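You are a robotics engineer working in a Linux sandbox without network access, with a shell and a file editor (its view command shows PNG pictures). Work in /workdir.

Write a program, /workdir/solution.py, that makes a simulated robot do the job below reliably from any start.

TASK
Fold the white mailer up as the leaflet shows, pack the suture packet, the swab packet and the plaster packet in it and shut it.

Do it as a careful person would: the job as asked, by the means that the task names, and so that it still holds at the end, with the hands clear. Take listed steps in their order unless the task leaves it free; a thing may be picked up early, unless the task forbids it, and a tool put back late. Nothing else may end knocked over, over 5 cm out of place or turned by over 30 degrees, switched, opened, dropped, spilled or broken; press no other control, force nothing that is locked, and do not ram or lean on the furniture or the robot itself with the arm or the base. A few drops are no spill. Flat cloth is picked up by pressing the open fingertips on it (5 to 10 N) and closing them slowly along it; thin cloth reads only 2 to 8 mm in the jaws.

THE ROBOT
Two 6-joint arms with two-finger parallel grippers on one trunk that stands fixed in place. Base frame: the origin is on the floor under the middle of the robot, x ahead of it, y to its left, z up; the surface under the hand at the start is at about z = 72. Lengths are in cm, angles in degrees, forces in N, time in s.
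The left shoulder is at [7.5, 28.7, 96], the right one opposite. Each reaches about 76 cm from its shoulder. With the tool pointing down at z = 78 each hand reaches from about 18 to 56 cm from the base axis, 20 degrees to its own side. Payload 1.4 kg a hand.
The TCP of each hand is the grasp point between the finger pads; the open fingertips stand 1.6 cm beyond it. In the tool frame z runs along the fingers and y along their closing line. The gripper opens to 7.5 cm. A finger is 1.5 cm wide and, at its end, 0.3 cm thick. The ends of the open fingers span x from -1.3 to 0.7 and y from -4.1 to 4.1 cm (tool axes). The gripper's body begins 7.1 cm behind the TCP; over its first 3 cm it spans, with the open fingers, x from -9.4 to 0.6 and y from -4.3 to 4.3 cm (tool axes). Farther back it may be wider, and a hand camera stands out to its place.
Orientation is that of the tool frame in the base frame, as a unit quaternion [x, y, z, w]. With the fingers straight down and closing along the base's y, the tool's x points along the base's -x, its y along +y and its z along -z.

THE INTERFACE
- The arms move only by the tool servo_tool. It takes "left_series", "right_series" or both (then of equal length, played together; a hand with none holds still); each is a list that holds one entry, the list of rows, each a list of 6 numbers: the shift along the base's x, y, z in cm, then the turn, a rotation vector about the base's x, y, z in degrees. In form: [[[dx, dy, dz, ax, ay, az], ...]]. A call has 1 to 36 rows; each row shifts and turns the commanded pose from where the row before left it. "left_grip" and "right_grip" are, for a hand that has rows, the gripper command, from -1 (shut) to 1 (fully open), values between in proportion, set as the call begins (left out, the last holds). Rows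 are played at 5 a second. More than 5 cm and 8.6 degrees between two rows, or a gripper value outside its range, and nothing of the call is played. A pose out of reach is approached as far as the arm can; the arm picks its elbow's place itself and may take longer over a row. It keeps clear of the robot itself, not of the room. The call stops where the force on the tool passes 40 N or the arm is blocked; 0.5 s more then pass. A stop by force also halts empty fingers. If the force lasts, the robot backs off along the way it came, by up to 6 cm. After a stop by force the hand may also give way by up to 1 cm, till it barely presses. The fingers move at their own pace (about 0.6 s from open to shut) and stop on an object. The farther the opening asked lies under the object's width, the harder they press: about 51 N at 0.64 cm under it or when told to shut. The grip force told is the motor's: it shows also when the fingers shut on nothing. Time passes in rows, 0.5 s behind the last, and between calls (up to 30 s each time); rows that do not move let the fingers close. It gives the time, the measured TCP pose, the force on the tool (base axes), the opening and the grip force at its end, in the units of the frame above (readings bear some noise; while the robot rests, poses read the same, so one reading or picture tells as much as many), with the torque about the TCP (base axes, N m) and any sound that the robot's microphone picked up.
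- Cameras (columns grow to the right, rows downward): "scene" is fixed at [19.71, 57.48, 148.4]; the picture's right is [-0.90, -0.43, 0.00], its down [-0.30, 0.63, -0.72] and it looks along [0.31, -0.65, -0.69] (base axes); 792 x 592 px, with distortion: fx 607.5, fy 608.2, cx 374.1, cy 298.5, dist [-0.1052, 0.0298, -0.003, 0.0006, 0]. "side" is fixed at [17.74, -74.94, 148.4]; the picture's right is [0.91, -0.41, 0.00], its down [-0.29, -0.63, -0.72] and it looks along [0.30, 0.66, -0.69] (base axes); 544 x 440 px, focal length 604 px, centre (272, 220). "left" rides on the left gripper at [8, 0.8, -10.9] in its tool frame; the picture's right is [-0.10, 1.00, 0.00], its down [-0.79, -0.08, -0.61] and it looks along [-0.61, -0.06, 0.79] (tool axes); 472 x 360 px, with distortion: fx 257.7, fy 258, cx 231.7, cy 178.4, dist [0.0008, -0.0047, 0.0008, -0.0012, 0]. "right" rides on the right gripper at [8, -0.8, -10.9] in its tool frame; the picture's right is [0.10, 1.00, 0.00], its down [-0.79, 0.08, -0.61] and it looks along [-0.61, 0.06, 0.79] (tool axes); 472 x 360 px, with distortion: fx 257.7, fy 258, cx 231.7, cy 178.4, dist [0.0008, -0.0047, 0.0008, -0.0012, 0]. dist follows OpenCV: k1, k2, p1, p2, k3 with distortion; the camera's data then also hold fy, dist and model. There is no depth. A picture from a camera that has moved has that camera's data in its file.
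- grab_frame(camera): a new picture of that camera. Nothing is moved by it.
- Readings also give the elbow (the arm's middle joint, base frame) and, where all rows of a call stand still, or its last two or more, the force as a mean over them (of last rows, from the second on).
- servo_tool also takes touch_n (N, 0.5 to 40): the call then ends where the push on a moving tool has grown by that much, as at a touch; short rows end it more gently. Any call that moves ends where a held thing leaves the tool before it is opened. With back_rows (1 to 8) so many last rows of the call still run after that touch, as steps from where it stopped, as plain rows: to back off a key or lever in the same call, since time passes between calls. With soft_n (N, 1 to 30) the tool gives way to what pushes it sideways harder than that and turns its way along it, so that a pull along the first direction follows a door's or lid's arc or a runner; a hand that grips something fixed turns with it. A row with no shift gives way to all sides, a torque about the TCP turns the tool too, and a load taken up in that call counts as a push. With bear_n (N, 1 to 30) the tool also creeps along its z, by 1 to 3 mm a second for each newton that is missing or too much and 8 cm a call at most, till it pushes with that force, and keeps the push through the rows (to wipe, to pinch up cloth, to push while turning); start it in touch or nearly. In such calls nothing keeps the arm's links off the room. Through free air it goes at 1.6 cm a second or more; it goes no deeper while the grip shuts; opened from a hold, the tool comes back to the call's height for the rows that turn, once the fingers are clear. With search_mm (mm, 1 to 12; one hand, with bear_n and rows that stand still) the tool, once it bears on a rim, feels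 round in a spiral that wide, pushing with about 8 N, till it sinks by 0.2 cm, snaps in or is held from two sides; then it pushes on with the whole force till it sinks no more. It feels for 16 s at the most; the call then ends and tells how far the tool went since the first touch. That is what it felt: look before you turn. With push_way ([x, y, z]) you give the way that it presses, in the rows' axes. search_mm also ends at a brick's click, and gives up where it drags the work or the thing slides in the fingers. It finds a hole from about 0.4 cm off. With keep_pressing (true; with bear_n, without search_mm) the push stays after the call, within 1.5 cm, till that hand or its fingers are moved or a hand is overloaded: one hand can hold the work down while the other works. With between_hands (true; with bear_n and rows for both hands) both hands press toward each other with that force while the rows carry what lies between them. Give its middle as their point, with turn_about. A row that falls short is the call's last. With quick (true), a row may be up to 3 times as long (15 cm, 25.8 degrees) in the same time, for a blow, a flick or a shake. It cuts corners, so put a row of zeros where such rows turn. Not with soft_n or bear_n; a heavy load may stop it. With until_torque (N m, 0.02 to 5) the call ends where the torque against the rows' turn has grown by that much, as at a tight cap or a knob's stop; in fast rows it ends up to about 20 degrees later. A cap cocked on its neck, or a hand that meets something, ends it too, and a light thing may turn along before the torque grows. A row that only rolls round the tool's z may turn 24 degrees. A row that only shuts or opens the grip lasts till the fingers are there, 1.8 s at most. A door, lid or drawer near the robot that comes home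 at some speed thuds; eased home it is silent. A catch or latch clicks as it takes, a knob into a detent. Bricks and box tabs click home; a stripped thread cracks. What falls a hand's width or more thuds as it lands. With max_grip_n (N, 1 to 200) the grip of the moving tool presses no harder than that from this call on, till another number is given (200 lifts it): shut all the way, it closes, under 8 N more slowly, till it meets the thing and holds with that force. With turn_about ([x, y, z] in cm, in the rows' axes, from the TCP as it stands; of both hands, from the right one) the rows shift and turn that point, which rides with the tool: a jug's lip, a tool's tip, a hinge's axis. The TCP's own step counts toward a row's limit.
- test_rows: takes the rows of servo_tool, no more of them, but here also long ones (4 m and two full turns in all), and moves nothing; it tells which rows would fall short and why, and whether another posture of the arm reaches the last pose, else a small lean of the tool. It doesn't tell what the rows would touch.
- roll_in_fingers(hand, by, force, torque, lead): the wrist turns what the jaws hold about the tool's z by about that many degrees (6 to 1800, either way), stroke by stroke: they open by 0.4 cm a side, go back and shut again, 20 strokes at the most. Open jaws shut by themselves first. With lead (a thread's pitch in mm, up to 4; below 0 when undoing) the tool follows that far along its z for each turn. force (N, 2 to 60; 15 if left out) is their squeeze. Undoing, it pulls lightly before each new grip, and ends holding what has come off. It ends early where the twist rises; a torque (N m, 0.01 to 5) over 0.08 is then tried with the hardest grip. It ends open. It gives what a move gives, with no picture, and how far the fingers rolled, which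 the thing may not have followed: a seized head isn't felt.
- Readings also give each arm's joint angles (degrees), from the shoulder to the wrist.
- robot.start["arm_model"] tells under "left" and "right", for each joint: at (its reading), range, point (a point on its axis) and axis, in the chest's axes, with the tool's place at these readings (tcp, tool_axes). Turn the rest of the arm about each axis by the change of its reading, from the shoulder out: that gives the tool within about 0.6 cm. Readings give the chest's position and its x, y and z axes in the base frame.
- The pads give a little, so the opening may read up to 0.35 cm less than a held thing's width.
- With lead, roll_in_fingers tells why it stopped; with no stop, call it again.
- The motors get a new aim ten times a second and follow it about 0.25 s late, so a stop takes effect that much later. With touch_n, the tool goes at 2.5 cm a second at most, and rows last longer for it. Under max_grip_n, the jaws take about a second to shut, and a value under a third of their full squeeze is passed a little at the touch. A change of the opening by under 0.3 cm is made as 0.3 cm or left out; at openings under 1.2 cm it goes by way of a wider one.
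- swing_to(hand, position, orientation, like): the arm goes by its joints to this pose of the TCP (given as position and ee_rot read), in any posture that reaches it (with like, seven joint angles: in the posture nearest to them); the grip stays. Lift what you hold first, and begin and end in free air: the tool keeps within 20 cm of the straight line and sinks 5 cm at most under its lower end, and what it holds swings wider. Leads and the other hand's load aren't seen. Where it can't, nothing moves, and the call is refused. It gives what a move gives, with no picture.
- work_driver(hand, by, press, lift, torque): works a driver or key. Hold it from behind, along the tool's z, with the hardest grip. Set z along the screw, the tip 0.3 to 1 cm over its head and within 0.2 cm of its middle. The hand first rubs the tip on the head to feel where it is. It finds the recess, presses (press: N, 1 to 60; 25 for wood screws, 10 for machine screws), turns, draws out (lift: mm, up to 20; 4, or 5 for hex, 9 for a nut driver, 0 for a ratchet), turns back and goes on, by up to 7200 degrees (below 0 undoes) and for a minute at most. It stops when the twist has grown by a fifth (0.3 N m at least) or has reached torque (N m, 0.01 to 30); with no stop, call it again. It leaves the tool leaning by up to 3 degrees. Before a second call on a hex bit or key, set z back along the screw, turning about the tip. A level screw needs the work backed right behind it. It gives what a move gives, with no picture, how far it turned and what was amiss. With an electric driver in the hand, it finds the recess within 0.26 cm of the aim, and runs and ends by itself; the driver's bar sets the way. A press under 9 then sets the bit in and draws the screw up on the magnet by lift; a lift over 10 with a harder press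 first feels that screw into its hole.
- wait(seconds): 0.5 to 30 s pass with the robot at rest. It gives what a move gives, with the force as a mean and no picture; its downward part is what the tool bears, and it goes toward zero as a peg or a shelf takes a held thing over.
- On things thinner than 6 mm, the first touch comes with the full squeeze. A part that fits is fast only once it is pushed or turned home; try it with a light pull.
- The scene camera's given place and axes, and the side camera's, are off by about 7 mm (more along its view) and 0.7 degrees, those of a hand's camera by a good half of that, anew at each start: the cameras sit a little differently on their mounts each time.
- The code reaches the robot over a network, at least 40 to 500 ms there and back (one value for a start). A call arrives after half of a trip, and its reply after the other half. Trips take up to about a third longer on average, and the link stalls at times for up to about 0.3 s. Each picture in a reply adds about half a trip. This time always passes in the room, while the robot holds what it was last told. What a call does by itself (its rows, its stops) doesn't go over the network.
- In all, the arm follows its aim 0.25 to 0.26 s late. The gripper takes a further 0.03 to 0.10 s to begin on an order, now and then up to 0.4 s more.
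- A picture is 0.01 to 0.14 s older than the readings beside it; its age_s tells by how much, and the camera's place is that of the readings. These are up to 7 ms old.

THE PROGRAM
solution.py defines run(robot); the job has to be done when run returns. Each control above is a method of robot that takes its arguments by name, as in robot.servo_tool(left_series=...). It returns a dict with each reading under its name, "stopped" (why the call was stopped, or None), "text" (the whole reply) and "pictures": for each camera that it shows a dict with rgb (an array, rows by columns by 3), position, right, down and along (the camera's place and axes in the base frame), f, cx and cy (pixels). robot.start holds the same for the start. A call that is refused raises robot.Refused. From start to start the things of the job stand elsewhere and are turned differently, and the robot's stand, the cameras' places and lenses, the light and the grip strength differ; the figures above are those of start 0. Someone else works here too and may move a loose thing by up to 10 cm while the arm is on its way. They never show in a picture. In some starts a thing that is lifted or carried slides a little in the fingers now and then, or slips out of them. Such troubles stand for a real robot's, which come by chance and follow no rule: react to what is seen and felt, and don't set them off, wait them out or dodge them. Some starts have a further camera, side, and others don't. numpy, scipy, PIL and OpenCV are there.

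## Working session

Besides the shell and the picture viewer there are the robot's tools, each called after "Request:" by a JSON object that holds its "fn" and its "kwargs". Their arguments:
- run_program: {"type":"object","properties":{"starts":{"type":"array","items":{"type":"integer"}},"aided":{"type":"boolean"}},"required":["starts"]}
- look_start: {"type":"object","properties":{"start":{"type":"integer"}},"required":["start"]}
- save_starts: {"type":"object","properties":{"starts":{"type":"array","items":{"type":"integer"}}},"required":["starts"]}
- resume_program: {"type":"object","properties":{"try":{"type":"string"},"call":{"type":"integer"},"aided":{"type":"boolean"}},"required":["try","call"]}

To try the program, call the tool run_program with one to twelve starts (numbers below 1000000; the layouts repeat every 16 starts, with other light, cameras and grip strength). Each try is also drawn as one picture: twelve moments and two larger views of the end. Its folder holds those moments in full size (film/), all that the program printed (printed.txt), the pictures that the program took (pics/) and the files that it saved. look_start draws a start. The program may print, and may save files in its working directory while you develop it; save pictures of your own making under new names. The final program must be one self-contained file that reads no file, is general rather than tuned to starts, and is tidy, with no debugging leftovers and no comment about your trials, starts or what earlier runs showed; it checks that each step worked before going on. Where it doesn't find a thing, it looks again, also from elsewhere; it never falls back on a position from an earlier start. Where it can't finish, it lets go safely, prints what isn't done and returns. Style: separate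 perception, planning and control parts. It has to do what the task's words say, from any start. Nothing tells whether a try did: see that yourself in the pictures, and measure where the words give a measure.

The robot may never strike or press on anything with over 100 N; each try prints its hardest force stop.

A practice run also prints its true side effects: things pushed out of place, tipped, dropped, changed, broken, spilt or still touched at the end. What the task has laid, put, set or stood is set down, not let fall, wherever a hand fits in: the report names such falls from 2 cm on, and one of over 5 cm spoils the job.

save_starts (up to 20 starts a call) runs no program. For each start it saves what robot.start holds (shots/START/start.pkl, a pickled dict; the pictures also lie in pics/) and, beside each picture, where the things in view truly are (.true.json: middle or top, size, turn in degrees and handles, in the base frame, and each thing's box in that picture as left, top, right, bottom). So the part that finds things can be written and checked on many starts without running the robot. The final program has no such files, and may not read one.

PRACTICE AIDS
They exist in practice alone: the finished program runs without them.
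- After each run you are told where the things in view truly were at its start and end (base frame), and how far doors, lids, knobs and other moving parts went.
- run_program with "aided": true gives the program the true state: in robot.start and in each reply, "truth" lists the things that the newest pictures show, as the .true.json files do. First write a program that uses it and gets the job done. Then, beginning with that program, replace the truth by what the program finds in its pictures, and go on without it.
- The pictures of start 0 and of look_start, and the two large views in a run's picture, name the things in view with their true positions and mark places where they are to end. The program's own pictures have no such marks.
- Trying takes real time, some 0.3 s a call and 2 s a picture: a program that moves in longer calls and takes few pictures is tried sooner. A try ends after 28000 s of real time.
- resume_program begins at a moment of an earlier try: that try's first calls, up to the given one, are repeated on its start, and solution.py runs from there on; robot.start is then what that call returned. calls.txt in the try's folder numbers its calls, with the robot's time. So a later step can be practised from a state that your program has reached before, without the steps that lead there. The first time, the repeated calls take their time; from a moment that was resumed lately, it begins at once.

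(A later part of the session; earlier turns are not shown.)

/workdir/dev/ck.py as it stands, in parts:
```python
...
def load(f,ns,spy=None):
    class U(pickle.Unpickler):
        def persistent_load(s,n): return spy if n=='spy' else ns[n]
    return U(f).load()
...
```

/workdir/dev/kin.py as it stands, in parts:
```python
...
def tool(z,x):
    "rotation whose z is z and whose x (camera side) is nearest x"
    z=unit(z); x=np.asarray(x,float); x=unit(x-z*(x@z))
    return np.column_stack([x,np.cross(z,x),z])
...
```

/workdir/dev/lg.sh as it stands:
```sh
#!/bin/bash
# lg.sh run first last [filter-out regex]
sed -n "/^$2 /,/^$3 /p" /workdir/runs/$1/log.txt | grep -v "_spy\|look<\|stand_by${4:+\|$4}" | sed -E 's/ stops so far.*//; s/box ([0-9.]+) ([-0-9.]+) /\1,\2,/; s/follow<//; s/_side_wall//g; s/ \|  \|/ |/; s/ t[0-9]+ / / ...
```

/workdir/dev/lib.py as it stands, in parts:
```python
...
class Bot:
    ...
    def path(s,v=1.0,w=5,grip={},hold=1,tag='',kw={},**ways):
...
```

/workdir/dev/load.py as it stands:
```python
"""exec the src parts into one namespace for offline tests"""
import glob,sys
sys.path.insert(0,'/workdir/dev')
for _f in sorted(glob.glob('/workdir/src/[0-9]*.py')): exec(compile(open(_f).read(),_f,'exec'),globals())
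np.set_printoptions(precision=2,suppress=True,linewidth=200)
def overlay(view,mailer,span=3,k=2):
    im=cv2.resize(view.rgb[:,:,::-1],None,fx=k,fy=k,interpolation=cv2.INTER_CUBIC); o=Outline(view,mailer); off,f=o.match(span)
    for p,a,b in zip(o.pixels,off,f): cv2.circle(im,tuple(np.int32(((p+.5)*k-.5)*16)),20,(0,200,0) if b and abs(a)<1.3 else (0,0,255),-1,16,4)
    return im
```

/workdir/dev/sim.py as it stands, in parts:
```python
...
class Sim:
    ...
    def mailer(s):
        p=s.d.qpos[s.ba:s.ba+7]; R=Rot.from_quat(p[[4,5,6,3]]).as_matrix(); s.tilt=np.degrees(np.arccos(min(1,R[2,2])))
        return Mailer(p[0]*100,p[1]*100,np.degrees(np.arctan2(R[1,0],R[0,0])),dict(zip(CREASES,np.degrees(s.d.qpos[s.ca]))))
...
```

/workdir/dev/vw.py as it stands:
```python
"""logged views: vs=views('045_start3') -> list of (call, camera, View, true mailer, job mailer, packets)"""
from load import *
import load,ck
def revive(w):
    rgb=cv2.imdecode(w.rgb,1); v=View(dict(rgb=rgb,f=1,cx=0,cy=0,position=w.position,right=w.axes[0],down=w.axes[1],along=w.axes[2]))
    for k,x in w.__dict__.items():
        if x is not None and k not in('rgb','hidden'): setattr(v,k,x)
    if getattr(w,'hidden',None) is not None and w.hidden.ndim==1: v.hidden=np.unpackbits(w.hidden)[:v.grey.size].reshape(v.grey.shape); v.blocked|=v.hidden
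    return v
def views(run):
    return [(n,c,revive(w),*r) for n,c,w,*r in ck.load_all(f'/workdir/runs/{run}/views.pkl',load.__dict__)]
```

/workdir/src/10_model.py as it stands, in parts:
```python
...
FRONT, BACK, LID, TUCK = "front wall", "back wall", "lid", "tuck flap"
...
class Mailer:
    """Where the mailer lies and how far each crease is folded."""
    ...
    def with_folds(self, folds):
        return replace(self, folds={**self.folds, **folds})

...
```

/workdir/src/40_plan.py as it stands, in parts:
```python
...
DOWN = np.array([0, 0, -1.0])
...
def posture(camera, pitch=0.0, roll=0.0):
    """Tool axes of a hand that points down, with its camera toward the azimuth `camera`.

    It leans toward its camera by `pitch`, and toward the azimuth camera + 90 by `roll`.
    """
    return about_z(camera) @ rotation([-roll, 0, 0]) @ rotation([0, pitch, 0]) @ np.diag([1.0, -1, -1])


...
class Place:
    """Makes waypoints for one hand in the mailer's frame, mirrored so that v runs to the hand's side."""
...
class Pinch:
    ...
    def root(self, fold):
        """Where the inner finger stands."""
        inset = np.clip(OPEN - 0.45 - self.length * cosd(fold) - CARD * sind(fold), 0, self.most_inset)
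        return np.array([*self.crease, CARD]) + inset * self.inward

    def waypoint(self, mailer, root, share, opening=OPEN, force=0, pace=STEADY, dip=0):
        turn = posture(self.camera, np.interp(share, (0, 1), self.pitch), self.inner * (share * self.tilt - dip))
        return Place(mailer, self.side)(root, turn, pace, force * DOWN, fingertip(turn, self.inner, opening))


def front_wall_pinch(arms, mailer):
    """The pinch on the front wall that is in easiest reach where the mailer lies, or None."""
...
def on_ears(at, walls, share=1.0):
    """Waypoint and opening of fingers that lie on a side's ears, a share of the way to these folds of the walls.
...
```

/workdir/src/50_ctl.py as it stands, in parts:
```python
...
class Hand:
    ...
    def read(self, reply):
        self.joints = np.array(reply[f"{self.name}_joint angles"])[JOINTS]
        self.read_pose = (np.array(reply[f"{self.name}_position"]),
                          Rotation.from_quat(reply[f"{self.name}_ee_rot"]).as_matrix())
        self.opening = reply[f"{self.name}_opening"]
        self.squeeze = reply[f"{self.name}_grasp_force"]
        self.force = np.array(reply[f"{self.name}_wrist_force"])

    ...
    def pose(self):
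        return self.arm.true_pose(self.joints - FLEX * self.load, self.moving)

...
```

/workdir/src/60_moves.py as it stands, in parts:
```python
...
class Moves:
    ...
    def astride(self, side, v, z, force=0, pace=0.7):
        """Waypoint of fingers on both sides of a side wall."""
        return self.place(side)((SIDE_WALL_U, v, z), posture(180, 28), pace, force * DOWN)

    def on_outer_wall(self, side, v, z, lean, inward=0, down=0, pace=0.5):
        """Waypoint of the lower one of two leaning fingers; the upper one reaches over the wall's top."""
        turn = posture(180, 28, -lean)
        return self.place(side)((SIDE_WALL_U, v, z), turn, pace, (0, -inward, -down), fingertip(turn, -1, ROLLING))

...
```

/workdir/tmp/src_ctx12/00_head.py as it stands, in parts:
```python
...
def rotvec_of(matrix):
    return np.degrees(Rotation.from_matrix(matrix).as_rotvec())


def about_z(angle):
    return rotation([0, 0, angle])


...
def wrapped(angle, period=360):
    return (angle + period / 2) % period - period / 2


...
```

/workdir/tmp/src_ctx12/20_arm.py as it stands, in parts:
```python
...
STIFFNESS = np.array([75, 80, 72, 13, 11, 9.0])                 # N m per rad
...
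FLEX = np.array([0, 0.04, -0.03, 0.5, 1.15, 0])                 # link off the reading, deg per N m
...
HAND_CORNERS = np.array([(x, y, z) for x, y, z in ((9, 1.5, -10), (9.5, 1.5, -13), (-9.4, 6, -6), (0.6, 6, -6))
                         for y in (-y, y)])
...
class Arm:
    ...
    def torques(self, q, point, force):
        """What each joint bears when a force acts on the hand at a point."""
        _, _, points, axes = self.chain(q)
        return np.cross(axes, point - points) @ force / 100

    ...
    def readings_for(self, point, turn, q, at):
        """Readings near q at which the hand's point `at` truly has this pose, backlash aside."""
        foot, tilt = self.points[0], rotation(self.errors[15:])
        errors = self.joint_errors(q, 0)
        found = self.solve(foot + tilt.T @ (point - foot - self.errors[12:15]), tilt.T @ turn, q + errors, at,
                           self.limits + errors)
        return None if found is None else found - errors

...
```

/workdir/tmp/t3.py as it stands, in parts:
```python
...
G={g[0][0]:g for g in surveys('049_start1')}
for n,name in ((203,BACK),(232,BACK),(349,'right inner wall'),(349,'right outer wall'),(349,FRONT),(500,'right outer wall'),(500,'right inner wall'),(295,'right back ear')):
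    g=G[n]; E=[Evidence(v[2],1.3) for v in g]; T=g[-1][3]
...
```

```bash
cd /workdir; cat tmp/r3.py
```

```text
"kinematic dry run of the whole flow on the layouts; perception replaced by the truth"
import sys; sys.path.insert(0,'/workdir/dev')
from kinbot import *
from top import *
import load
ideal()
def dry(n,whole=False,T=None):
    T=T or truth(n); m=T['white mailer']; M=Mailer(*m['centre'][:2],wrapped(m['yaw']+90)); bot=KinBot(n); job=Job(bot); crew=job.crew
    W={p.name:replace(p,x=T[p.name]['centre'][0],y=T[p.name]['centre'][1],yaw=wrapped(T[p.name]['yaw'],180)) for p in PACKETS}; W0=dict(W); log=[]
    st=start(n); fixed=[View(st['pictures'][c]) for c in crew.fixed_cameras]
    for v in fixed: aim_roughly(v,M,3.2); fit_edges([v],M,(8,5,3,3),camera=(1,1))
    crew.look=lambda c:None
    def bearings():
        bot.label='cal'; crew.swing(*map(parked,SIDES))
        for side in SIDES: job.look_from(*calibration_looks(M,side),parked(side))
        job.mailer=M; job.look_over_table(); job.bare=bare_table(fixed,M); edge=[30.5,26.5,26.5,26,21,21,30.5,23,21,30.5,25,35.7,30,26,20.5,28.5][n%16]; job.bare&=MAP_X>edge+1; job.station=np.array([np.clip(edge+6.4,36,43),0,0])
    def over():
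        for side in SIDES: job.look_from(*table_looks(side))
        job.packets={k:W[k] for k in job.packets}
    def survey(*s): job.mailer=refolded(job.mailer.with_folds(job.stirred),{}); job.stirred={}
    job.get_bearings=bearings; job.look_over_table=over; job.survey=survey; job.check_hold=lambda *a:0
    load.find_packet=lambda v,p:(W[p.name],.1); load.shows_inside=lambda *a:True
    def wrap(name,after=None):
        f=getattr(job,name)
        def g(*a):
            bot.label=name; r=f(*a)
            if after: after(r,*a)
            return r
        setattr(job,name,g)
    def raked(r,side,p): W[p.name]=r; log.append('rake '+p.name[:3])
    def aside(r,name,_): W[name]=job.packets[name]; log.append(f'{name[:3]}->{W[name].x:.0f},{W[name].y:.0f}')
    wrap('rake',raked); wrap('move_aside',aside); wrap('drag',lambda r,s,sh:log.append(f'drag{s}')); wrap('pack'); wrap('slide',lambda r,w,a:log.append(f'slide{w[0].side}>{a.yaw:.0f}')); wrap('pinch_fold',lambda r,p,now:log.append(f'pin{p.side},{p.crease[1]},{p.camera},{p.pitch[1]}') if p.crease[0]<0 and now<5 else 0)
    wrap('reach_for',lambda r,name:log.append(f'p{r[1]}'))
    for k in 'crease_inner_wall raise_front_wall raise_back_wall fold_ears lock_side_wall fold_wing fold_tuck_flap lower_lid press_lid_home'.split(): wrap(k)
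    ch=job.crew.grip
    def grip(side,op,*a,**k): bot.hold[SIDE_NAME[side]]=.3; return ch(side,op,*a,**k)
    crew.grip=grip; bot.hold=dict(left=.3,right=.3)
    try:
        if whole: job.do()
        else:
            bearings(); job.stand_by(*SIDES); job.achieve('lay',job.is_in_place,job.put_in_place,tries=12); job.station[0]=max(41,job.station[0]); job.mailer=Mailer(job.station[0],0,0,{k:0 if k in(LID,TUCK) or 'wing' in k else 90 for k in CREASES})
            for k in list(job.packets): job.pack(k)
    except (Trouble,GiveUp) as e: log.append(f'FAIL {e}')
    # clearance of the standing box while fetching packets
    B={k:v for k,v in zip(PANELS,job.mailer.corners()) if k in('lid','left lid wing','right lid wing','tuck flap')}; near=(9,)
    if not whole:
      for _,l,q,g in bot.trace[::2]:
        if l in('pack','reach_for') and _>n_drag(bot):
            for h in q: near=min(near,geo.nearest({k:v for k,v in geo.arm_parts(geo.KIN[h],h,q[h],g[h]).items() if k!='upper'},B,3)[:3],key=lambda x:x[0])
    print(n,f't{bot.t:.0f} x{job.station[0]:.0f}',*log,{k:float(v) for k,v in bot.guard.items() if v<2},'box',np.round(near[0],1),near[1:],flush=True)
    im=from_above(fixed[0],fixed[0].rgb)[0][...,::-1].copy(); im[job.bare]=im[job.bare]*[.7,1,.7]; nd=needed_room(M,np.array([36,0,0])); im[nd]=im[nd]*[.8,.8,1]
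    im[cells_under([p.corners() for p in W.values()])]=255,0,0
    return cv2.resize(im[:19:-1,::-1],None,fx=1.5,fy=1.5)
def n_drag(bot): return max([t[0] for t in bot.trace if t[1]=='slide']+[0])+3
if __name__=='__main__':
    ims=[dry(int(n),'w' in sys.argv) for n in sys.argv[1:] if n!='w']
    while len(ims)%4: ims.append(ims[0]*0)
    cv2.imwrite(f'/workdir/tmp/m{int(sys.argv[1])//8}.png',np.vstack([np.hstack(ims[i:i+4]) for i in range(0,len(ims),4)]))
```

```bash
cd /workdir; cp -r src tmp/src_ctx15; cat dev/kinbot.py dev/load.py | head -70; cat > tmp/p1.py <<'E'
import sys; sys.path.insert(0,'/workdir/dev')
from load import *
import load,ck
def job_at(run,n): return ck.load(open(f'/workdir/runs/{run}/ck_{n}.pkl','rb'),load.__dict__,None)[0]
if __name__=='__main__':
  for run,n in [('053_start36',79),('053_start36',151),('053_start36',183),('053_start47',68),('053_start34',None),('053_start35',None)]:
    if n is None: n=max(int(l.split()[0]) for l in open(f'/workdir/runs/{run}/log.txt').read().split('swing<pinch_fold')[0].split('\n') if 'MARK' in l)
    j=job_at(run,n); arms={s:h.arm for s,h in j.crew.hands.items()}; p=front_wall_pinch(arms,j.mailer); print(run,n,j.mailer.pose,p); a=arms[p.side]; root=p.root(0); q=a.home
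    for sh,f in((0,0),(0,24),(.5,20),(1,16)):
        g=p.waypoint(j.mailer,root,sh,7.5-5*sh,f); q=a.readings_for(g.point,g.turn,q,g.at)
        if q is None: print('none');q=a.home; continue
        aim=q+np.degrees(a.torques(q,g.point,g.push)/STIFFNESS); tcp,tool=a.pose(aim); x,_,z=(tcp+HAND_CORNERS@tool.T).T
        print(q,aim,round(np.minimum(16-x,87-z).max(),1),'lowest corner',(a.pose(q)[0]+HAND_CORNERS@a.pose(q)[1].T)[:,2].min().round(1))
E
cd tmp; python3 p1.py
```

```text
"""Kinematic stand-in: no physics, checks reach and guard distances, records the hands' hulls."""
import pickle
from load import *
import load,geo
class KinBot:
    class Refused(Exception): pass
    def __init__(s,n=10,check=True):
        s.st=pickle.load(open(f'/workdir/shots/{n}/start.pkl','rb')); s.arm={h:Arm(s.st,g) for h,g in(('left',1),('right',-1))}
        s.q={h:np.array(s.st[h+'_joint angles'])[JOINTS] for h in s.arm}; s.cmd={h:a.pose(s.q[h]) for h,a in s.arm.items()}; s.g=dict(left=7.5,right=7.5); s.hold=dict(left=0,right=0)
        s.t=0; s.n=0; s.check=check; s.trace=[]; s.guard={}; s.label=''; s.start=dict(s.st,**s.reply())
    def reply(s,**more):
        r=dict(stopped=None,t=s.t,**more)
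        for h,a in s.arm.items():
            p,R=a.pose(s.q[h]); r.update({h+'_position':p,h+'_ee_rot':Rotation.from_matrix(R).as_quat(),h+'_joint angles':np.insert(s.q[h],2,0),h+'_opening':max(s.g[h],s.hold[h]),h+'_wrist_force':np.zeros(3),h+'_grasp_force':10})
        return r
    def servo_tool(s,max_grip_n=None,**a):
        s.n+=1; H=[h for h in s.arm if h+'_series' in a]; n=len(a[H[0]+'_series'][0]); more={}; s.t+=n/5+.8
        for h in H:
            if h+'_grip' in a: s.g[h]=(a[h+'_grip']+1)*3.75
        for i in range(n):
            for h in H:
                r=np.array(a[h+'_series'][0][i]); s.cmd[h]=s.cmd[h][0]+r[:3],rotation(r[3:])@s.cmd[h][1]
                q=s.arm[h].solve(*s.cmd[h],s.q[h],np.zeros(3),s.arm[h].limits+[[-2],[2]])
                if q is None: more['out of reach']=1
                else: s.q[h]=q
            s.trace.append((s.n,s.label,dict(s.q),{h:max(s.g[h],s.hold[h]) for h in s.g}))
            if s.check and (i%3==0 or i==n-1):
                A={h:geo.arm_parts(geo.KIN[h],h,s.q[h],s.g[h]) for h in s.q}
                for w in [geo.nearest(A['left'],A['right'],3)]+[geo.nearest({h[0]+k:v for k,v in A[h].items() if k!='upper'},{'beam':geo.BEAM},3) for h in H]:
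                    if w[1]: k=(s.label,w[1],w[2]); s.guard[k]=min(s.guard.get(k,9),round(w[0],1))
        return s.reply(**more)
    def wait(s,seconds): s.t+=seconds; return s.reply()
def ideal():
    for k in('SAG','FLEX','BACKLASH'): getattr(load,k)[:]=0
    load.FRICTION_LAG[:]=1e-6; load.STIFFNESS[:]=1e9
def low_shapes(bot,z=2.6):
    "xy hulls of the parts of the hands under z"
    out=[]
    for n,label,q,g in bot.trace:
        for h in q:
            p,R=bot.arm[h].pose(q[h])
            if p[2]>72+14: continue
            for k,v in geo.arm_parts(geo.KIN[h],h,q[h],g[h]).items():
                d=v[:,2]-72-z
                if d.min()<0:
                    a,b=v[d<0],v[d>=0]; pts=[a]
                    if len(b): t=((72+z-a[:,2])[:,None]/(b[None,:,2]-a[:,None,2]))[...,None]; pts.append((a[:,None]+t*(b[None]-a[:,None])).reshape(-1,3))
                    out.append((label,np.vstack(pts)))
    return out
"""exec the src parts into one namespace for offline tests"""
import glob,sys
sys.path.insert(0,'/workdir/dev')
for _f in sorted(glob.glob('/workdir/src/[0-9]*.py')): exec(compile(open(_f).read(),_f,'exec'),globals())
np.set_printoptions(precision=2,suppress=True,linewidth=200)
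def overlay(view,mailer,span=3,k=2):
    im=cv2.resize(view.rgb[:,:,::-1],None,fx=k,fy=k,interpolation=cv2.INTER_CUBIC); o=Outline(view,mailer); off,f=o.match(span)
    for p,a,b in zip(o.pixels,off,f): cv2.circle(im,tuple(np.int32(((p+.5)*k-.5)*16)),20,(0,200,0) if b and abs(a)<1.3 else (0,0,255),-1,16,4)
    return im
053_start36 79 [  49.73  -14.65 -176.03] Pinch(side=-1, crease=(-5.4, -5.5), camera=90, inner=-1, length=6.32, tilt=48, pitch=(0, 20), most_inset=2.0, bite=19)
[ 6.88 79.08 31.65 66.81 89.35 93.83] [ 6.88 79.08 31.65 66.81 89.35 93.83] -37.1 lowest corner 79.6
[ 6.88 78.88 31.53 66.79 89.24 93.82] [ 6.88 87.07 35.68 63.26 94.57 93.43] -33.8 lowest corner 79.8
[ 11.15  48.71  94.33  11.58 102.2   97.61] [ 11.15  55.56  98.78  19.02 102.73  95.89] -25.3 lowest corner 78.0
[ 17.73  47.1  121.16 -34.53 119.42 101.46] [ 17.73  52.54 124.75 -22.29 116.45  98.76] -21.5 lowest corner 74.1
053_start36 151 [  45.9   -14.26 -180.87] Pinch(side=-1, crease=(-5.4, -5.5), camera=90, inner=-1, length=6.32, tilt=48, pitch=(0, 20), most_inset=2.0, bite=19)
[ 7.18 62.27 65.73 49.56 89.35 98.96] [ 7.18 62.27 65.73 49.56 89.35 98.96] -32.6 lowest corner 79.6
[ 7.18 62.05 65.71 49.47 89.24 98.96] [ 7.18 69.51 69.54 46.33 94.9  98.56] -29.3 lowest corner 79.7
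[ 13.03  42.25 107.21   6.77 104.68 104.06] [ 13.03  48.5  111.33  14.06 104.57 102.42] -21.3 lowest corner 78.0
[ 21.72  43.53 129.5  -34.91 125.22 109.43] [ 21.72  48.46 132.67 -23.64 120.88 106.83] -17.5 lowest corner 74.0
053_start36 183 [  41.51  -13.24 -187.24] Pinch(side=-1, crease=(-5.4, 5.5), camera=270, inner=1, length=6.32, tilt=48, pitch=(0, 20), most_inset=2.0, bite=19)
[ 29.35  72.28  45.44  59.82  89.11 -52.5 ] [ 29.35  72.28  45.44  59.82  89.11 -52.5 ] -29.0 lowest corner 79.6
[ 29.35  72.04  45.41  59.79  89.22 -52.5 ] [ 29.35  79.64  49.05  54.03  87.77 -52.54] -26.7 lowest corner 79.8
[ 33.73  46.2   99.68   6.56  96.93 -51.86] [ 33.73  52.5  103.65  12.03  92.6  -49.54] -18.8 lowest corner 77.8
[ 38.15  45.83 128.17 -46.26 104.47 -59.49] [ 38.15  50.81 131.29 -34.97 100.28 -55.67] -15.1 lowest corner 73.9
053_start47 68 [34.6   6.59 -0.02] Pinch(side=1, crease=(-5.4, 5.5), camera=90, inner=-1, length=6.32, tilt=48, pitch=(0, 20), most_inset=2.0, bite=19)
[ 50.58  29.14 129.79  20.02  91.99 -42.09] [ 50.58  29.14 129.79  20.02  91.99 -42.09] -2.9 lowest corner 80.1
[ 50.58  29.1  129.73  19.99  92.11 -42.09] [ 50.58  33.75 132.44  19.74  83.25 -41.84] 0.2 lowest corner 80.1
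[ 35.74  39.54 111.12  42.7   70.62 -57.7 ] [ 35.74  43.53 112.88  37.28  71.21 -59.42] -7.8 lowest corner 78.0
[ 25.36  61.23  84.55  71.67  55.64 -71.73] [ 25.36  64.36  85.08  61.39  59.58 -74.48] -14.2 lowest corner 73.5
053_start34 68 [34.97 11.48 12.29] Pinch(side=1, crease=(-5.4, 5.5), camera=90, inner=-1, length=6.32, tilt=48, pitch=(0, 20), most_inset=2.0, bite=19)
[ 42.7   28.97 131.53  22.21  90.09 -37.35] [ 42.7   28.97 131.53  22.21  90.09 -37.35] -3.7 lowest corner 79.6
[ 42.7   28.92 131.46  22.22  90.18 -37.35] [ 42.7   33.16 133.74  20.13  83.48 -37.72] -1.3 lowest corner 79.7
[ 26.66  37.88 115.47  42.25  67.86 -53.92] [ 26.66  41.47 116.88  35.68  70.08 -55.84] -8.6 lowest corner 77.8
[ 15.31  58.51  91.48  69.34  52.08 -68.98] [ 15.31  61.28  91.69  58.19  56.92 -72.12] -14.4 lowest corner 73.7
053_start35 54 [36.09  5.84 -1.74] Pinch(side=1, crease=(-5.4, 5.5), camera=90, inner=-1, length=6.32, tilt=48, pitch=(0, 20), most_inset=2.0, bite=19)
[ 47.53  31.6  125.21  23.52  90.42 -40.37] [ 47.53  31.6  125.21  23.52  90.42 -40.37] -4.7 lowest corner 80.2
[ 47.53  31.57 125.16  23.51  90.53 -40.37] [ 47.53  36.55 128.05  23.45  82.57 -40.41] -1.4 lowest corner 80.2
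[ 34.23  43.34 103.83  48.67  69.75 -54.59] [ 34.23  47.58 105.66  42.63  70.68 -56.42] -9.6 lowest corner 78.1
[ 24.86  66.41  73.47  80.06  55.2  -67.46] [ 24.86  69.73  74.08  69.09  59.07 -70.5 ] -16.1 lowest corner 74.0
```

```bash
cd /workdir; grep -h "was blocked" runs/05[03]_start*/log.txt /dev/null | grep -v TROUBLE | sed -E 's/ stops so far.*//; s/the commanded pose.*//; s/stopped:stopped in//; s/follow<//' | cut -c1-150; cat > tmp/p2.py <<'E'
from p1 import *
def off(a,g,q=None):
    q=a.readings_for(g.point,g.turn,a.home,g.at); aim=q+(np.degrees(1/STIFFNESS)+FLEX)*a.torques(q,g.point,g.push)
    (p,R),(P,RR)=a.pose(q),a.pose(aim); return np.linalg.norm(P-p).round(1),np.linalg.norm(rotvec_of(RR@R.T)).round(0),(aim-q).round(0)
for run,n in [('053_start36',123),('053_start36',151),('053_start36',167),('053_start36',183),('053_start35',54)]:
    j=job_at(run,n); arms={s:h.arm for s,h in j.crew.hands.items()}; p=front_wall_pinch(arms,j.mailer); a=arms[p.side]; root=p.root(0)
    print(run,n,[off(a,p.waypoint(j.mailer,root,sh,7.5-5*sh,24-8*sh))[:2] for sh in(0,.33,.5,.67,1)])
j.mailer=Mailer(41.5,0,0); a=arms[-1]
print('ridge',off(a,j.on_outer_wall(-1,9.6,3.2,58,1.5,29)),'stroke',off(a,j.astride(-1,9,1.3,28)),'pin',off(a,Place(j.mailer,-1)((0,18,.3),posture(90,38),1,22*DOWN)))
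g,w=on_ears(Place(j.mailer.with_folds({FRONT:80,BACK:80,'right front ear':80,'right back ear':80}),-1),(90,90));print('ears',off(a,replace(g,push=19*DOWN)))
E
cd tmp; python3 p2.py
```

```text
97 t231 pinch_fold box 43.5 -9.0 -174 |  | r [-5.9 -5.1  1.3] F[-1  0 -3] op0.0  row 16 (right hand): the arm was blocked (hand on something outside);
123 t318 pinch_fold box 42.5 -8.8 -175 |  | r [-5.7 -5.1  1.3] F[-2  1 -4] op0.0  row 16 (right hand): the arm was blocked (hand on something outside)
136 t363 pinch_fold box 41.6 -8.6 -176 |  | r [-5.7 -5.1  1.3] F[-1  0 -3] op0.0  row 16 (right hand): the arm was blocked (hand on something outside)
149 t408 pinch_fold box 40.8 -8.5 -177 |  | r [-5.4 -5.3  1.4] F[-1  1 -3] op0.0  row 16 (right hand): the arm was blocked (hand on something outside)
193 t546 pinch_fold box 41.4 -7.8 -176 | front=97 | r [-4.3 -5.3  1. ] F[-1  1 -6] op2.7 g1  row 4 (right hand): the arm was blocked (hand on somethin
149 t267 pinch_fold box 35.4 1.1 124 | front=53 | l [-5.9  5.4  1.4] F[-1  0 -4] op5.4 g8  row 16 (left hand): the arm was blocked (hand on something 
188 t362 pinch_fold box 34.4 3.3 123 |  | l [-5.1  5.2  0.6] F[-2  0 -5] op0.7  row 4 (left hand): the arm was blocked (hand on something outside); 
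93 t222 pinch_fold box 49.8 -14.6 -176 |  | r [-3.7 -5.5  1.1] F[-16   1  -6] op7.5  row 10 (right hand): the arm was blocked (hand on something outsi
116 t304 pinch_fold box 47.5 -14.6 -179 |  | r [-2.6 -6.3  1.6] F[-6  1 -3] op7.5  row 10 (right hand): the arm was blocked (hand on something outside
129 t345 pinch_fold box 47.5 -14.6 180 | front=52 | r [-5.7 -5.2  1.4] F[-1  0 -4] op5.6 g8  row 16 (right hand): the arm was blocked (hand on somethi
144 t388 pinch_fold box 46.2 -14.3 179 | front=55 | r [-5.1 -5.2  0.7] F[ 2  1 -4] op5.8 g2  row 4 (right hand): the arm was blocked (hand on somethin
160 t433 pinch_fold box 45.2 -14.0 176 | front=66 | r [-5.7 -5.4  1. ] F[-1  2 -6] op5.0 g11  row 4 (right hand): the arm was blocked (hand on somethi
176 t479 pinch_fold box 44.8 -14.0 176 | front=100 | r [-4.  -5.1  0.9] F[-1  1 -6] op3.7 g1  row 4 (right hand): the arm was blocked (hand on somethi
193 t531 pinch_fold box 40.9 -13.2 173 | front=133 | r [-5.   5.3  1.2] F[ 1  0 -3] op0.3 g18  row 4 (right hand): the arm was blocked; 
529 t1509 lower_lid box 46.6 -4.4 -3 T15 | Rwing=99 | l [-6.9  8.1 10.2] F[-1 -2 -1] op4.9  row 4 (left hand): the arm was blocked; 
99 t236 pinch_fold box 35.5 0.8 123 | front=54 | l [-5.9  5.3  1.4] F[-2  0 -5] op5.2 g10  row 16 (left hand): the arm was blocked (hand on something 
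138 t339 pinch_fold box 34.6 3.3 120 | front=123 | l [-5.2  5.2  0.7] F[-1  0 -5] op0.3 g17  row 4 (left hand): the arm was blocked; 
053_start36 123 [(np.float64(10.1), np.float64(11.0)), (np.float64(11.4), np.float64(17.0)), (np.float64(12.3), np.float64(20.0)), (np.float64(13.0), np.float64(22.0)), (np.float64(12.7), np.float64(24.0))]
053_start36 151 [(np.float64(9.5), np.float64(11.0)), (np.float64(10.9), np.float64(16.0)), (np.float64(11.8), np.float64(19.0)), (np.float64(12.5), np.float64(21.0)), (np.float64(12.1), np.float64(23.0))]
053_start36 167 [(np.float64(9.1), np.float64(11.0)), (np.float64(10.5), np.float64(16.0)), (np.float64(11.4), np.float64(19.0)), (np.float64(11.9), np.float64(21.0)), (np.float64(11.4), np.float64(22.0))]
053_start36 183 [(np.float64(8.7), np.float64(5.0)), (np.float64(10.0), np.float64(14.0)), (np.float64(11.1), np.float64(17.0)), (np.float64(11.8), np.float64(20.0)), (np.float64(11.9), np.float64(21.0))]
053_start35 54 [(np.float64(5.9), np.float64(13.0)), (np.float64(3.5), np.float64(3.0)), (np.float64(3.6), np.float64(2.0)), (np.float64(4.4), np.float64(6.0)), (np.float64(6.1), np.float64(11.0))]
ridge (np.float64(14.8), np.float64(30.0), array([ 0.,  8.,  4., 18., 15., -6.])) stroke (np.float64(12.3), np.float64(22.0), array([ 0.,  8.,  5.,  9., -5., -0.])) pin (np.float64(7.7), np.float64(15.0), array([ 0.,  6.,  3.,  1., 11.,  0.]))
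ears (np.float64(9.5), np.float64(20.0), array([ 0.,  5.,  3.,  4., 16.,  0.]))
```

```bash
cd /workdir; W=150 dev/lg.sh 053_start43 54 92 'look<\|make_room\|^cal' | head -36; echo ...; W=150 dev/lg.sh 053_start43 516 531
```

```text
54 SEEN 2v 1.4s 0.98/529 [43.4 -12.1 1.1] 
54 BEARINGS off [-0.7 -0.3 -0.9] station [42.9 0. 0. ] ['scene', 'side'] sut 0.6 swa 0.9 pla 1.3
54 MARK creasing an inner wall
54 MARK laying the mailer straight
54 MARK moving the suture packet aside
55 swing<look_from 43.4,-12.1,1 | l [3.6 33.9 9.3] F[-1 1 -2] op7.5
57 approach 43.4,-12.1,1 | l [4.4 34.8 3.8] F[3 0 0] op7.5
58 take_packet 43.4,-12.1,1 | l [5.7 35.1 1.6] F[5 0 -2] op7.5
59 grip<take_packet 43.4,-12.1,1 | l [6. 35.1 1.6] F[4 -1 -2] op4.7 g9
60 take_packet 43.4,-12.1,1 | l [5.3 35.2 5.1] F[1 1 3] op4.7 g9
61 approach 43.4,-12.1,1 | l [14.5 39. 5.7] F[8 0 -1] op4.7 g9
62 set_down 43.4,-12.1,1 | l [14.3 39. 1.6] F[2 0 -4] op4.7 g10
63 grip<set_down 43.4,-12.1,1 | l [14.3 39. 1.7] F[2 0 0] op7.5
64 set_down 43.4,-12.1,1 | l [12.6 38.9 10. ] F[-5 1 0] op7.5
65 swing<move_aside 43.4,-12.1,1 | l [-12.5 45.4 24.5] F[-4 1 -2] op7.5
65 MARK moving the swab packet aside
66 swing<look_from 43.4,-12.1,1 | l [10.4 23.5 8.9] F[6 -2 1] op7.5
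68 approach 43.4,-12.1,1 | l [12.2 22.8 4.2] F[4 -2 -1] op7.5
69 take_packet 43.4,-12.1,1 | l [12.6 22.5 1.2] F[7 -3 -1] op7.5
70 grip<take_packet 43.4,-12.1,1 | l [13.1 22.4 1.5] F[3 0 -1] op0.0
70 TROUBLE the swab packet is not in the fingers
71 back_off 43.4,-12.1,1 | l [13.1 22.2 0.6] F[-1 0 -1] op2.5
72 back_off 43.4,-12.1,1 | l [11.8 22.8 3.3] F[-7 4 2] op2.5
73 back_off 43.4,-12.1,1 | l [11.9 22.8 13.1] F[7 -3 1] op2.5
77 SEEN 2v 1.4s 0.99/532 d -0.03 -0.03 0.0 
77 MARK moving the swab packet aside
78 swing<look_from 43.4,-12.1,1 | l [10.6 23.7 8.7] F[8 -2 0] op7.5
80 swing<look_from 43.4,-12.1,1 | l [15.2 22.8 7.8] F[-8 3 0] op7.5
82 approach 43.4,-12.1,1 | l [17.9 21.2 4.2] F[8 -3 0] op7.5
83 take_packet 43.4,-12.1,1 | l [18.5 20.9 1.2] F[8 -3 -2] op7.5
84 grip<take_packet 43.4,-12.1,1 | l [18.5 21. 1.2] F[8 -3 0] op5.3 g11
85 take_packet 43.4,-12.1,1 | l [18.2 21.1 4.2] F[1 -1 2] op5.3 g12
86 approach 43.4,-12.1,1 | l [20.3 47. 5.2] F[8 0 -1] op5.3 g11
87 set_down 43.4,-12.1,1 | l [20.4 46.7 1.3] F[0 0 -2] op5.3 g11
88 grip<set_down 43.4,-12.1,1 | l [20.5 46.6 1.3] F[0 1 -2] op7.5
89 set_down 43.4,-12.1,1 | l [16.8 46.5 9.1] F[-6 -1 1] op7.5
...
517 press_lid_home 42.8,-0.0,-4 | lid=70 Rwing=88 | l [0.1 -1.3 8. ] F[0 -1 -20] op7.0
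518 press_lid_home 42.3,-0.0,-4 | l [-0.3 -1.2 16.5] F[1 -2 1] op7.0
521 SEEN 2v 3.0s 0.86/559 d -0.08 -0.10 0.5 Rwing88+7 
521 MARK shutting the lid
522 swing<pin 42.3,-0.0,-4 | r [1.5 15.5 11.2] F[1 -1 -3] op1.1
523 approach 42.3,-0.0,-4 | r [1. 9.9 7.2] F[2 -2 -3] op1.1
524 pin 42.4,-0.0,-4 | lid=41 tuck=71 Rwing=90 | r [0.7 8.5 6.5] F[4 -5 -20] op1.4 g11
525 swing<lower_lid 42.4,-0.0,-4 | l [-3.5 10.2 8.7] F[0 0 -2] op5.8
526 approach 42.6,-0.2,-4 T8 | Rwing=96 | l [-7.8 8.2 9.7] F[7 -21 -9] op5.8
527 lower_lid 44.5,-3.2,-2 | Rwing=101 | l [-7.8 9.5 5.9] F[10 -26 -16] op5.7
528 lower_lid 46.5,-4.5,-3 T15 | Rwing=104 | l [-7.2 7.6 10.3] F[9 -20 -4] op5.3
529 lower_lid 46.6,-4.4,-3 T15 | Rwing=99 | l [-6.9 8.1 10.2] F[-1 -2 -1] op4.9 STOP 4 arm was blocked; the commanded pose is now the measured one
530 back_off 47.3,-4.5,-7 T13 | l [-5.7 7.6 10.2] F[-1 -1 0] op7.4
531 back_off 47.2,-4.5,-6 T14 | Rwing=96 | l [-5.3 7.6 14. ] F[2 0 2] op7.4
```

```bash
cd /workdir; W=150 dev/lg.sh 053_start43 478 517 'look<\|make_room\|^cal\|let_go\|swing' | cut -c1-135; ls runs/053_start43/pics | grep -E "^0(67|79|81)"; python3 - <<'E'
import sys; sys.path.insert(0,'/workdir/dev')
from vw import *
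for v in views('053_start43'):
    if v[0] in(67,79,81): print(v[0],v[1],{k:(t['centre'],t['yaw'],t['n']) for k,t in v[5].items()})
E
```

```text
479 SEEN 2v 3.8s 0.79/691 d -0.17 0.06 0.8 
479 MARK folding the tuck flap
481 approach 43.5,0.1,-5 | r [0.8 9.6 7.2] F[3 -1 -3] op1.1
482 pin 43.5,0.3,-5 | Rtop=86 Rin=94 | r [0.9 8.6 6.6] F[2 -3 -19] op1.3 g8
484 approach 43.5,0.3,-4 | l [4.7 11.4 20. ] F[7 -3 2] op5.0
485 hold_lid 43.5,0.3,-4 | l [5. 1.9 17.9] F[6 -4 1] op5.0
486 grip<hold_lid 43.5,0.3,-4 | tuck=4 | l [5.2 1.7 18. ] F[-1 0 -2] op0.2 g52
487 hold_lid 43.5,0.3,-4 | l [5.2 1.7 17.9] F[7 -6 -5] op0.2 g52
488 bend_tuck_flap 43.5,0.3,-5 | back=85 lid=-18 tuck=110 Rtop=89 Rin=92 | l [8.5 1.8 15.9] F[0 1 1] op0.2 g52
489 bend_tuck_flap 43.6,0.3,-5 | back=88 lid=-7 tuck=66 | l [5.9 1.9 17.3] F[1 -1 0] op0.2 g52
490 bend_tuck_flap 43.6,0.3,-5 | back=91 lid=36 tuck=37 | l [-2.4 1.8 15. ] F[-1 1 -6] op0.2 g52
499 SEEN 2v 2.9s 0.84/688 d -0.06 0.04 0.6 
501 approach 42.7,-0.2,-4 | r [1.1 10. 7.1] F[3 -1 -2] op1.2
502 pin 42.7,-0.1,-4 | Rtop=94 Rin=86 | r [0.7 8.5 6.5] F[6 -6 -20] op1.4 g10
504 approach 42.8,-0.1,-4 | l [-0.5 -2. 19.7] F[5 -3 2] op5.8
505 lower_lid 42.8,-0.1,-4 | lid=25 tuck=105 | l [-3. -1. 12.9] F[-2 2 -3] op5.8
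506 lower_lid 42.8,-0.1,-4 | lid=28 tuck=109 | l [-3.1 -1. 12.2] F[-5 3 -4] op5.4
507 lower_lid 42.8,-0.1,-4 | lid=30 tuck=113 | l [-2.9 -1. 11.8] F[-5 3 -4] op5.0
508 lower_lid 42.8,-0.1,-4 | lid=34 tuck=120 | l [-2.8 -1.1 11.1] F[-4 3 -4] op4.5 g1
509 lower_lid 42.8,-0.1,-4 | lid=40 tuck=125 | l [-3. -1.2 10. ] F[-3 1 -8] op4.2 g4
510 lower_lid 42.8,-0.1,-4 | lid=62 tuck=118 Rwing=92 | l [-4.3 -1.1 8.1] F[-2 2 -6] op4.2 g2
511 lower_lid 42.8,-0.1,-4 | l [-4.3 -1. 7.9] F[1 -1 -10] op4.2 g3
512 lower_lid 42.8,-0.1,-4 | l [-4.2 -1.1 7.9] F[2 0 -10] op4.2 g3
513 lower_lid 42.8,-0.0,-4 | tuck=106 | l [0.2 -1.2 8.9] F[-4 1 -5] op5.5 g2
514 lower_lid 42.8,-0.0,-4 | l [0.4 -1.1 8.6] F[4 -3 -8] op7.0
517 press_lid_home 42.8,-0.0,-4 | lid=70 Rwing=88 | l [0.1 -1.3 8. ] F[0 -1 -20] op7.0
067_left.json
067_left.png
67 1 {'suture packet': ([57.2, 27.7, 72.8], 0.0, 67), 'swab packet': ([56.5, 11.1, 72.8], 153.0, 67), 'plaster packet': ([56.6, -41.6, 72.8], 8.0, 67)}
79 1 {'suture packet': ([57.2, 27.7, 72.8], 0.0, 79), 'swab packet': ([62.5, 9.4, 72.8], 152.0, 79), 'plaster packet': ([56.6, -41.6, 72.8], 8.0, 79)}
81 1 {'suture packet': ([57.2, 27.7, 72.8], 0.0, 81), 'swab packet': ([62.5, 9.4, 72.8], 152.0, 81), 'plaster packet': ([56.6, -41.6, 72.8], 8.0, 81)}
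```

```bash
cd /workdir; for r in 053_start33 053_start35 053_start40 053_start43 053_start46 053_start38 050_start16 050_start25 050_start28; do echo "$r L: $(grep -o ' Lwing=[0-9]*' runs/$r/log.txt | cut -d= -f2 | awk '$1>10'| tr '\n' ' ') R: $(grep -o ' Rwing=[0-9]*' runs/$r/log.txt | cut -d= -f2 | awk '$1>10' | tr '\n' ' ')"; done; W=150 dev/lg.sh 053_start43 440 479 'look<\|make_room\|^cal\|swing' | cut -c1-125
```

```text
053_start33 L: 83 172 94  R: 75 172 94 
053_start35 L: 67 172 94  R: 82 172 94 
053_start40 L: 76 172 93 89  R: 76 172 94 
053_start43 L: 74 172 94  R: 75 172 94 92 88 90 96 101 104 99 96 89 
053_start46 L: 76 172 94 84 87 89  R: 69 172 94 
053_start38 L: 77 172 93 73  R: 69 172 93 
050_start16 L: 76 172 93  R: 64 172 95 
050_start25 L: 76 172 94  R: 72 172 94 
050_start28 L: 38 172 96  R: 23 13 70 156 30 118 172 93 
440 look_inside 42.4,0.3,-4 | r [-2.6 16.6 14.4] F[-2 1 0] op5.5
443 SEEN 2v 1.6s 0.81/757 d -0.00 -0.03 0.1 
443 MARK shutting the lid
443 MARK folding a wing in
445 approach 42.4,0.3,-4 | r [5.7 11.4 20.1] F[6 -3 3] op5.0
446 hold_lid 42.4,0.3,-4 | r [5.9 2. 18.3] F[5 -3 0] op5.0
447 grip<hold_lid 42.5,0.3,-4 | r [5.5 2.2 18.3] F[3 -2 0] op0.2 g51
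448 hold_lid 42.5,0.3,-4 | r [5.6 2.2 18.2] F[-1 0 -10] op0.2 g51
450 push_along 42.5,0.3,-4 | Lwing=74 | l [2. 9.7 11.7] F[-4 -2 1] op0.0
451 push_along 42.6,0.4,-5 T5 | lid=4 tuck=3 Lwing=172 | l [5.1 5.1 11.1] F[6 -1 -3] op0.0
452 push_along 42.5,0.4,-5 T2 | lid=0 Lwing=94 | l [6.5 17.6 11.3] F[-5 -1 1] op0.0
453 push_along 42.5,0.4,-5 T2 | l [1.5 20.8 14.1] F[-5 -1 0] op0.0
455 let_go_of_lid 42.5,0.4,-5 T2 | r [5.8 2.1 18.3] F[0 1 -2] op0.2 g51
456 grip<let_go_of_lid 42.5,0.4,-5 | tuck=1 | r [5.5 2.3 17.8] F[-1 0 -1] op4.5
457 let_go_of_lid 42.5,0.4,-5 | r [6.1 16.3 20.4] F[-4 2 -1] op4.5
461 SEEN 2v 3.3s 0.80/710 d -0.06 -0.06 0.6 
461 MARK folding a wing in
463 approach 42.5,0.4,-5 | l [5.3 11.4 20.3] F[7 -2 2] op5.0
464 hold_lid 42.5,0.4,-5 | l [5.6 1.9 18.4] F[5 -4 2] op5.0
465 grip<hold_lid 43.6,0.2,-5 | l [4.9 1.8 18. ] F[7 -4 0] op0.2 g52
466 hold_lid 43.5,0.2,-5 | l [5. 1.8 17.9] F[-3 2 -10] op0.2 g52
468 push_along 43.5,0.2,-5 | Rwing=75 | r [-0. 9.8 10.5] F[-1 -2 3] op0.0
469 push_along 43.5,0.1,-5 | Rwing=172 | r [4.3 4.7 11.2] F[5 -2 0] op0.0
470 push_along 43.5,0.1,-5 | Rwing=94 | r [4.9 17.9 12.1] F[-4 0 1] op0.0
471 push_along 43.5,0.1,-5 | r [0.9 20.9 13.8] F[-4 0 1] op0.0
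473 let_go_of_lid 43.5,0.1,-5 | l [5. 1.9 18. ] F[1 0 -1] op0.2 g52
474 grip<let_go_of_lid 43.5,0.1,-5 | l [4.8 2. 17.6] F[-1 1 0] op4.5
475 let_go_of_lid 43.5,0.1,-5 | l [4.4 16.2 20.1] F[-7 1 -1] op4.5
```

```bash
cd /workdir; cat > tmp/pk.py <<'E'
import sys; sys.path.insert(0,'/workdir/dev')
from vw import *
ims=[]
for run in sys.argv[1:]:
    L=[v for v in views(run) if v[7]=='look_inside']
    for v in L:
        T=v[3]; import ck
        print(run,v[0],v[1],[(k[:3],(about_z(-T.yaw)@(np.array(t['centre'])-T.origin)).round(1).tolist(),round(wrapped(t['yaw']-T.yaw-90,180)),t['tilt']) for k,t in v[5].items() if np.hypot(*(np.array(t['centre'])-T.origin)[:2])<10])
    if L: ims.append(L[-1][2].rgb[...,::-1])
while len(ims)%3: ims.append(ims[0]*0)
cv2.imwrite('/workdir/tmp/m.png',np.vstack([np.hstack(ims[i:i+3]) for i in range(0,len(ims),3)]))
E
python3 tmp/pk.py 053_start{33,35,38,40,43,46}
```

```text
053_start33 428 1 [('sut', [2.6, 0.6, 1.1], 1, 0)]
053_start33 446 1 [('sut', [2.6, 0.6, 1.1], 1, 0), ('swa', [1.9, 0.8, 2.7], -1, 0)]
053_start33 465 -1 [('sut', [2.7, 0.6, 1.1], 1, 0), ('swa', [1.6, 0.9, 2.7], 0, 0), ('pla', [1.4, -0.2, 4.3], 1, 0)]
053_start35 464 1 [('sut', [1.1, 0.0, 1.1], 0, 0)]
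053_start35 482 1 [('sut', [1.2, 0.0, 1.1], 0, 0), ('swa', [0.3, 0.3, 2.7], -1, 0)]
053_start35 502 -1 [('sut', [1.2, 0.0, 1.1], 0, 0), ('swa', [0.3, 0.3, 2.7], -1, 0), ('pla', [0.6, -0.3, 4.3], -1, 0)]
053_start38 688 1 [('sut', [1.1, 0.2, 1.1], 1, 0)]
053_start38 708 1 [('sut', [1.0, 0.2, 1.1], 2, 0), ('swa', [0.2, 0.6, 2.7], -1, 0)]
053_start38 726 -1 [('sut', [1.0, 0.2, 1.1], 1, 0), ('swa', [0.4, 0.8, 2.7], -2, 0), ('pla', [-0.0, -0.4, 4.3], -1, 0)]
053_start40 497 1 [('sut', [2.1, -0.4, 1.1], -3, 0)]
053_start40 515 1 [('sut', [2.2, -0.4, 1.1], -3, 0), ('swa', [1.6, -0.2, 2.7], -1, 0)]
053_start40 533 -1 [('sut', [2.2, -0.4, 1.1], -3, 0), ('swa', [1.7, -0.2, 2.7], -1, 0), ('pla', [1.1, -0.7, 4.3], -1, 0)]
053_start43 403 1 [('sut', [2.4, 0.4, 1.1], 1, 0)]
053_start43 421 1 [('sut', [2.4, 0.4, 1.1], 1, 0), ('swa', [1.9, 0.5, 2.7], 0, 0)]
053_start43 439 -1 [('sut', [2.4, 0.4, 1.1], 1, 0), ('swa', [2.2, 0.6, 2.7], 0, 0), ('pla', [1.8, -0.9, 4.3], 1, 0)]
053_start46 505 1 [('sut', [2.5, 1.1, 1.1], -1, 0)]
053_start46 523 1 [('sut', [2.5, 1.1, 1.1], -1, 0), ('swa', [2.0, 1.4, 2.7], 0, 0)]
053_start46 543 -1 [('sut', [2.5, 1.1, 1.1], -1, 0), ('swa', [2.0, 1.4, 2.7], 0, 0), ('pla', [1.7, 0.9, 4.3], 0, 0)]
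```

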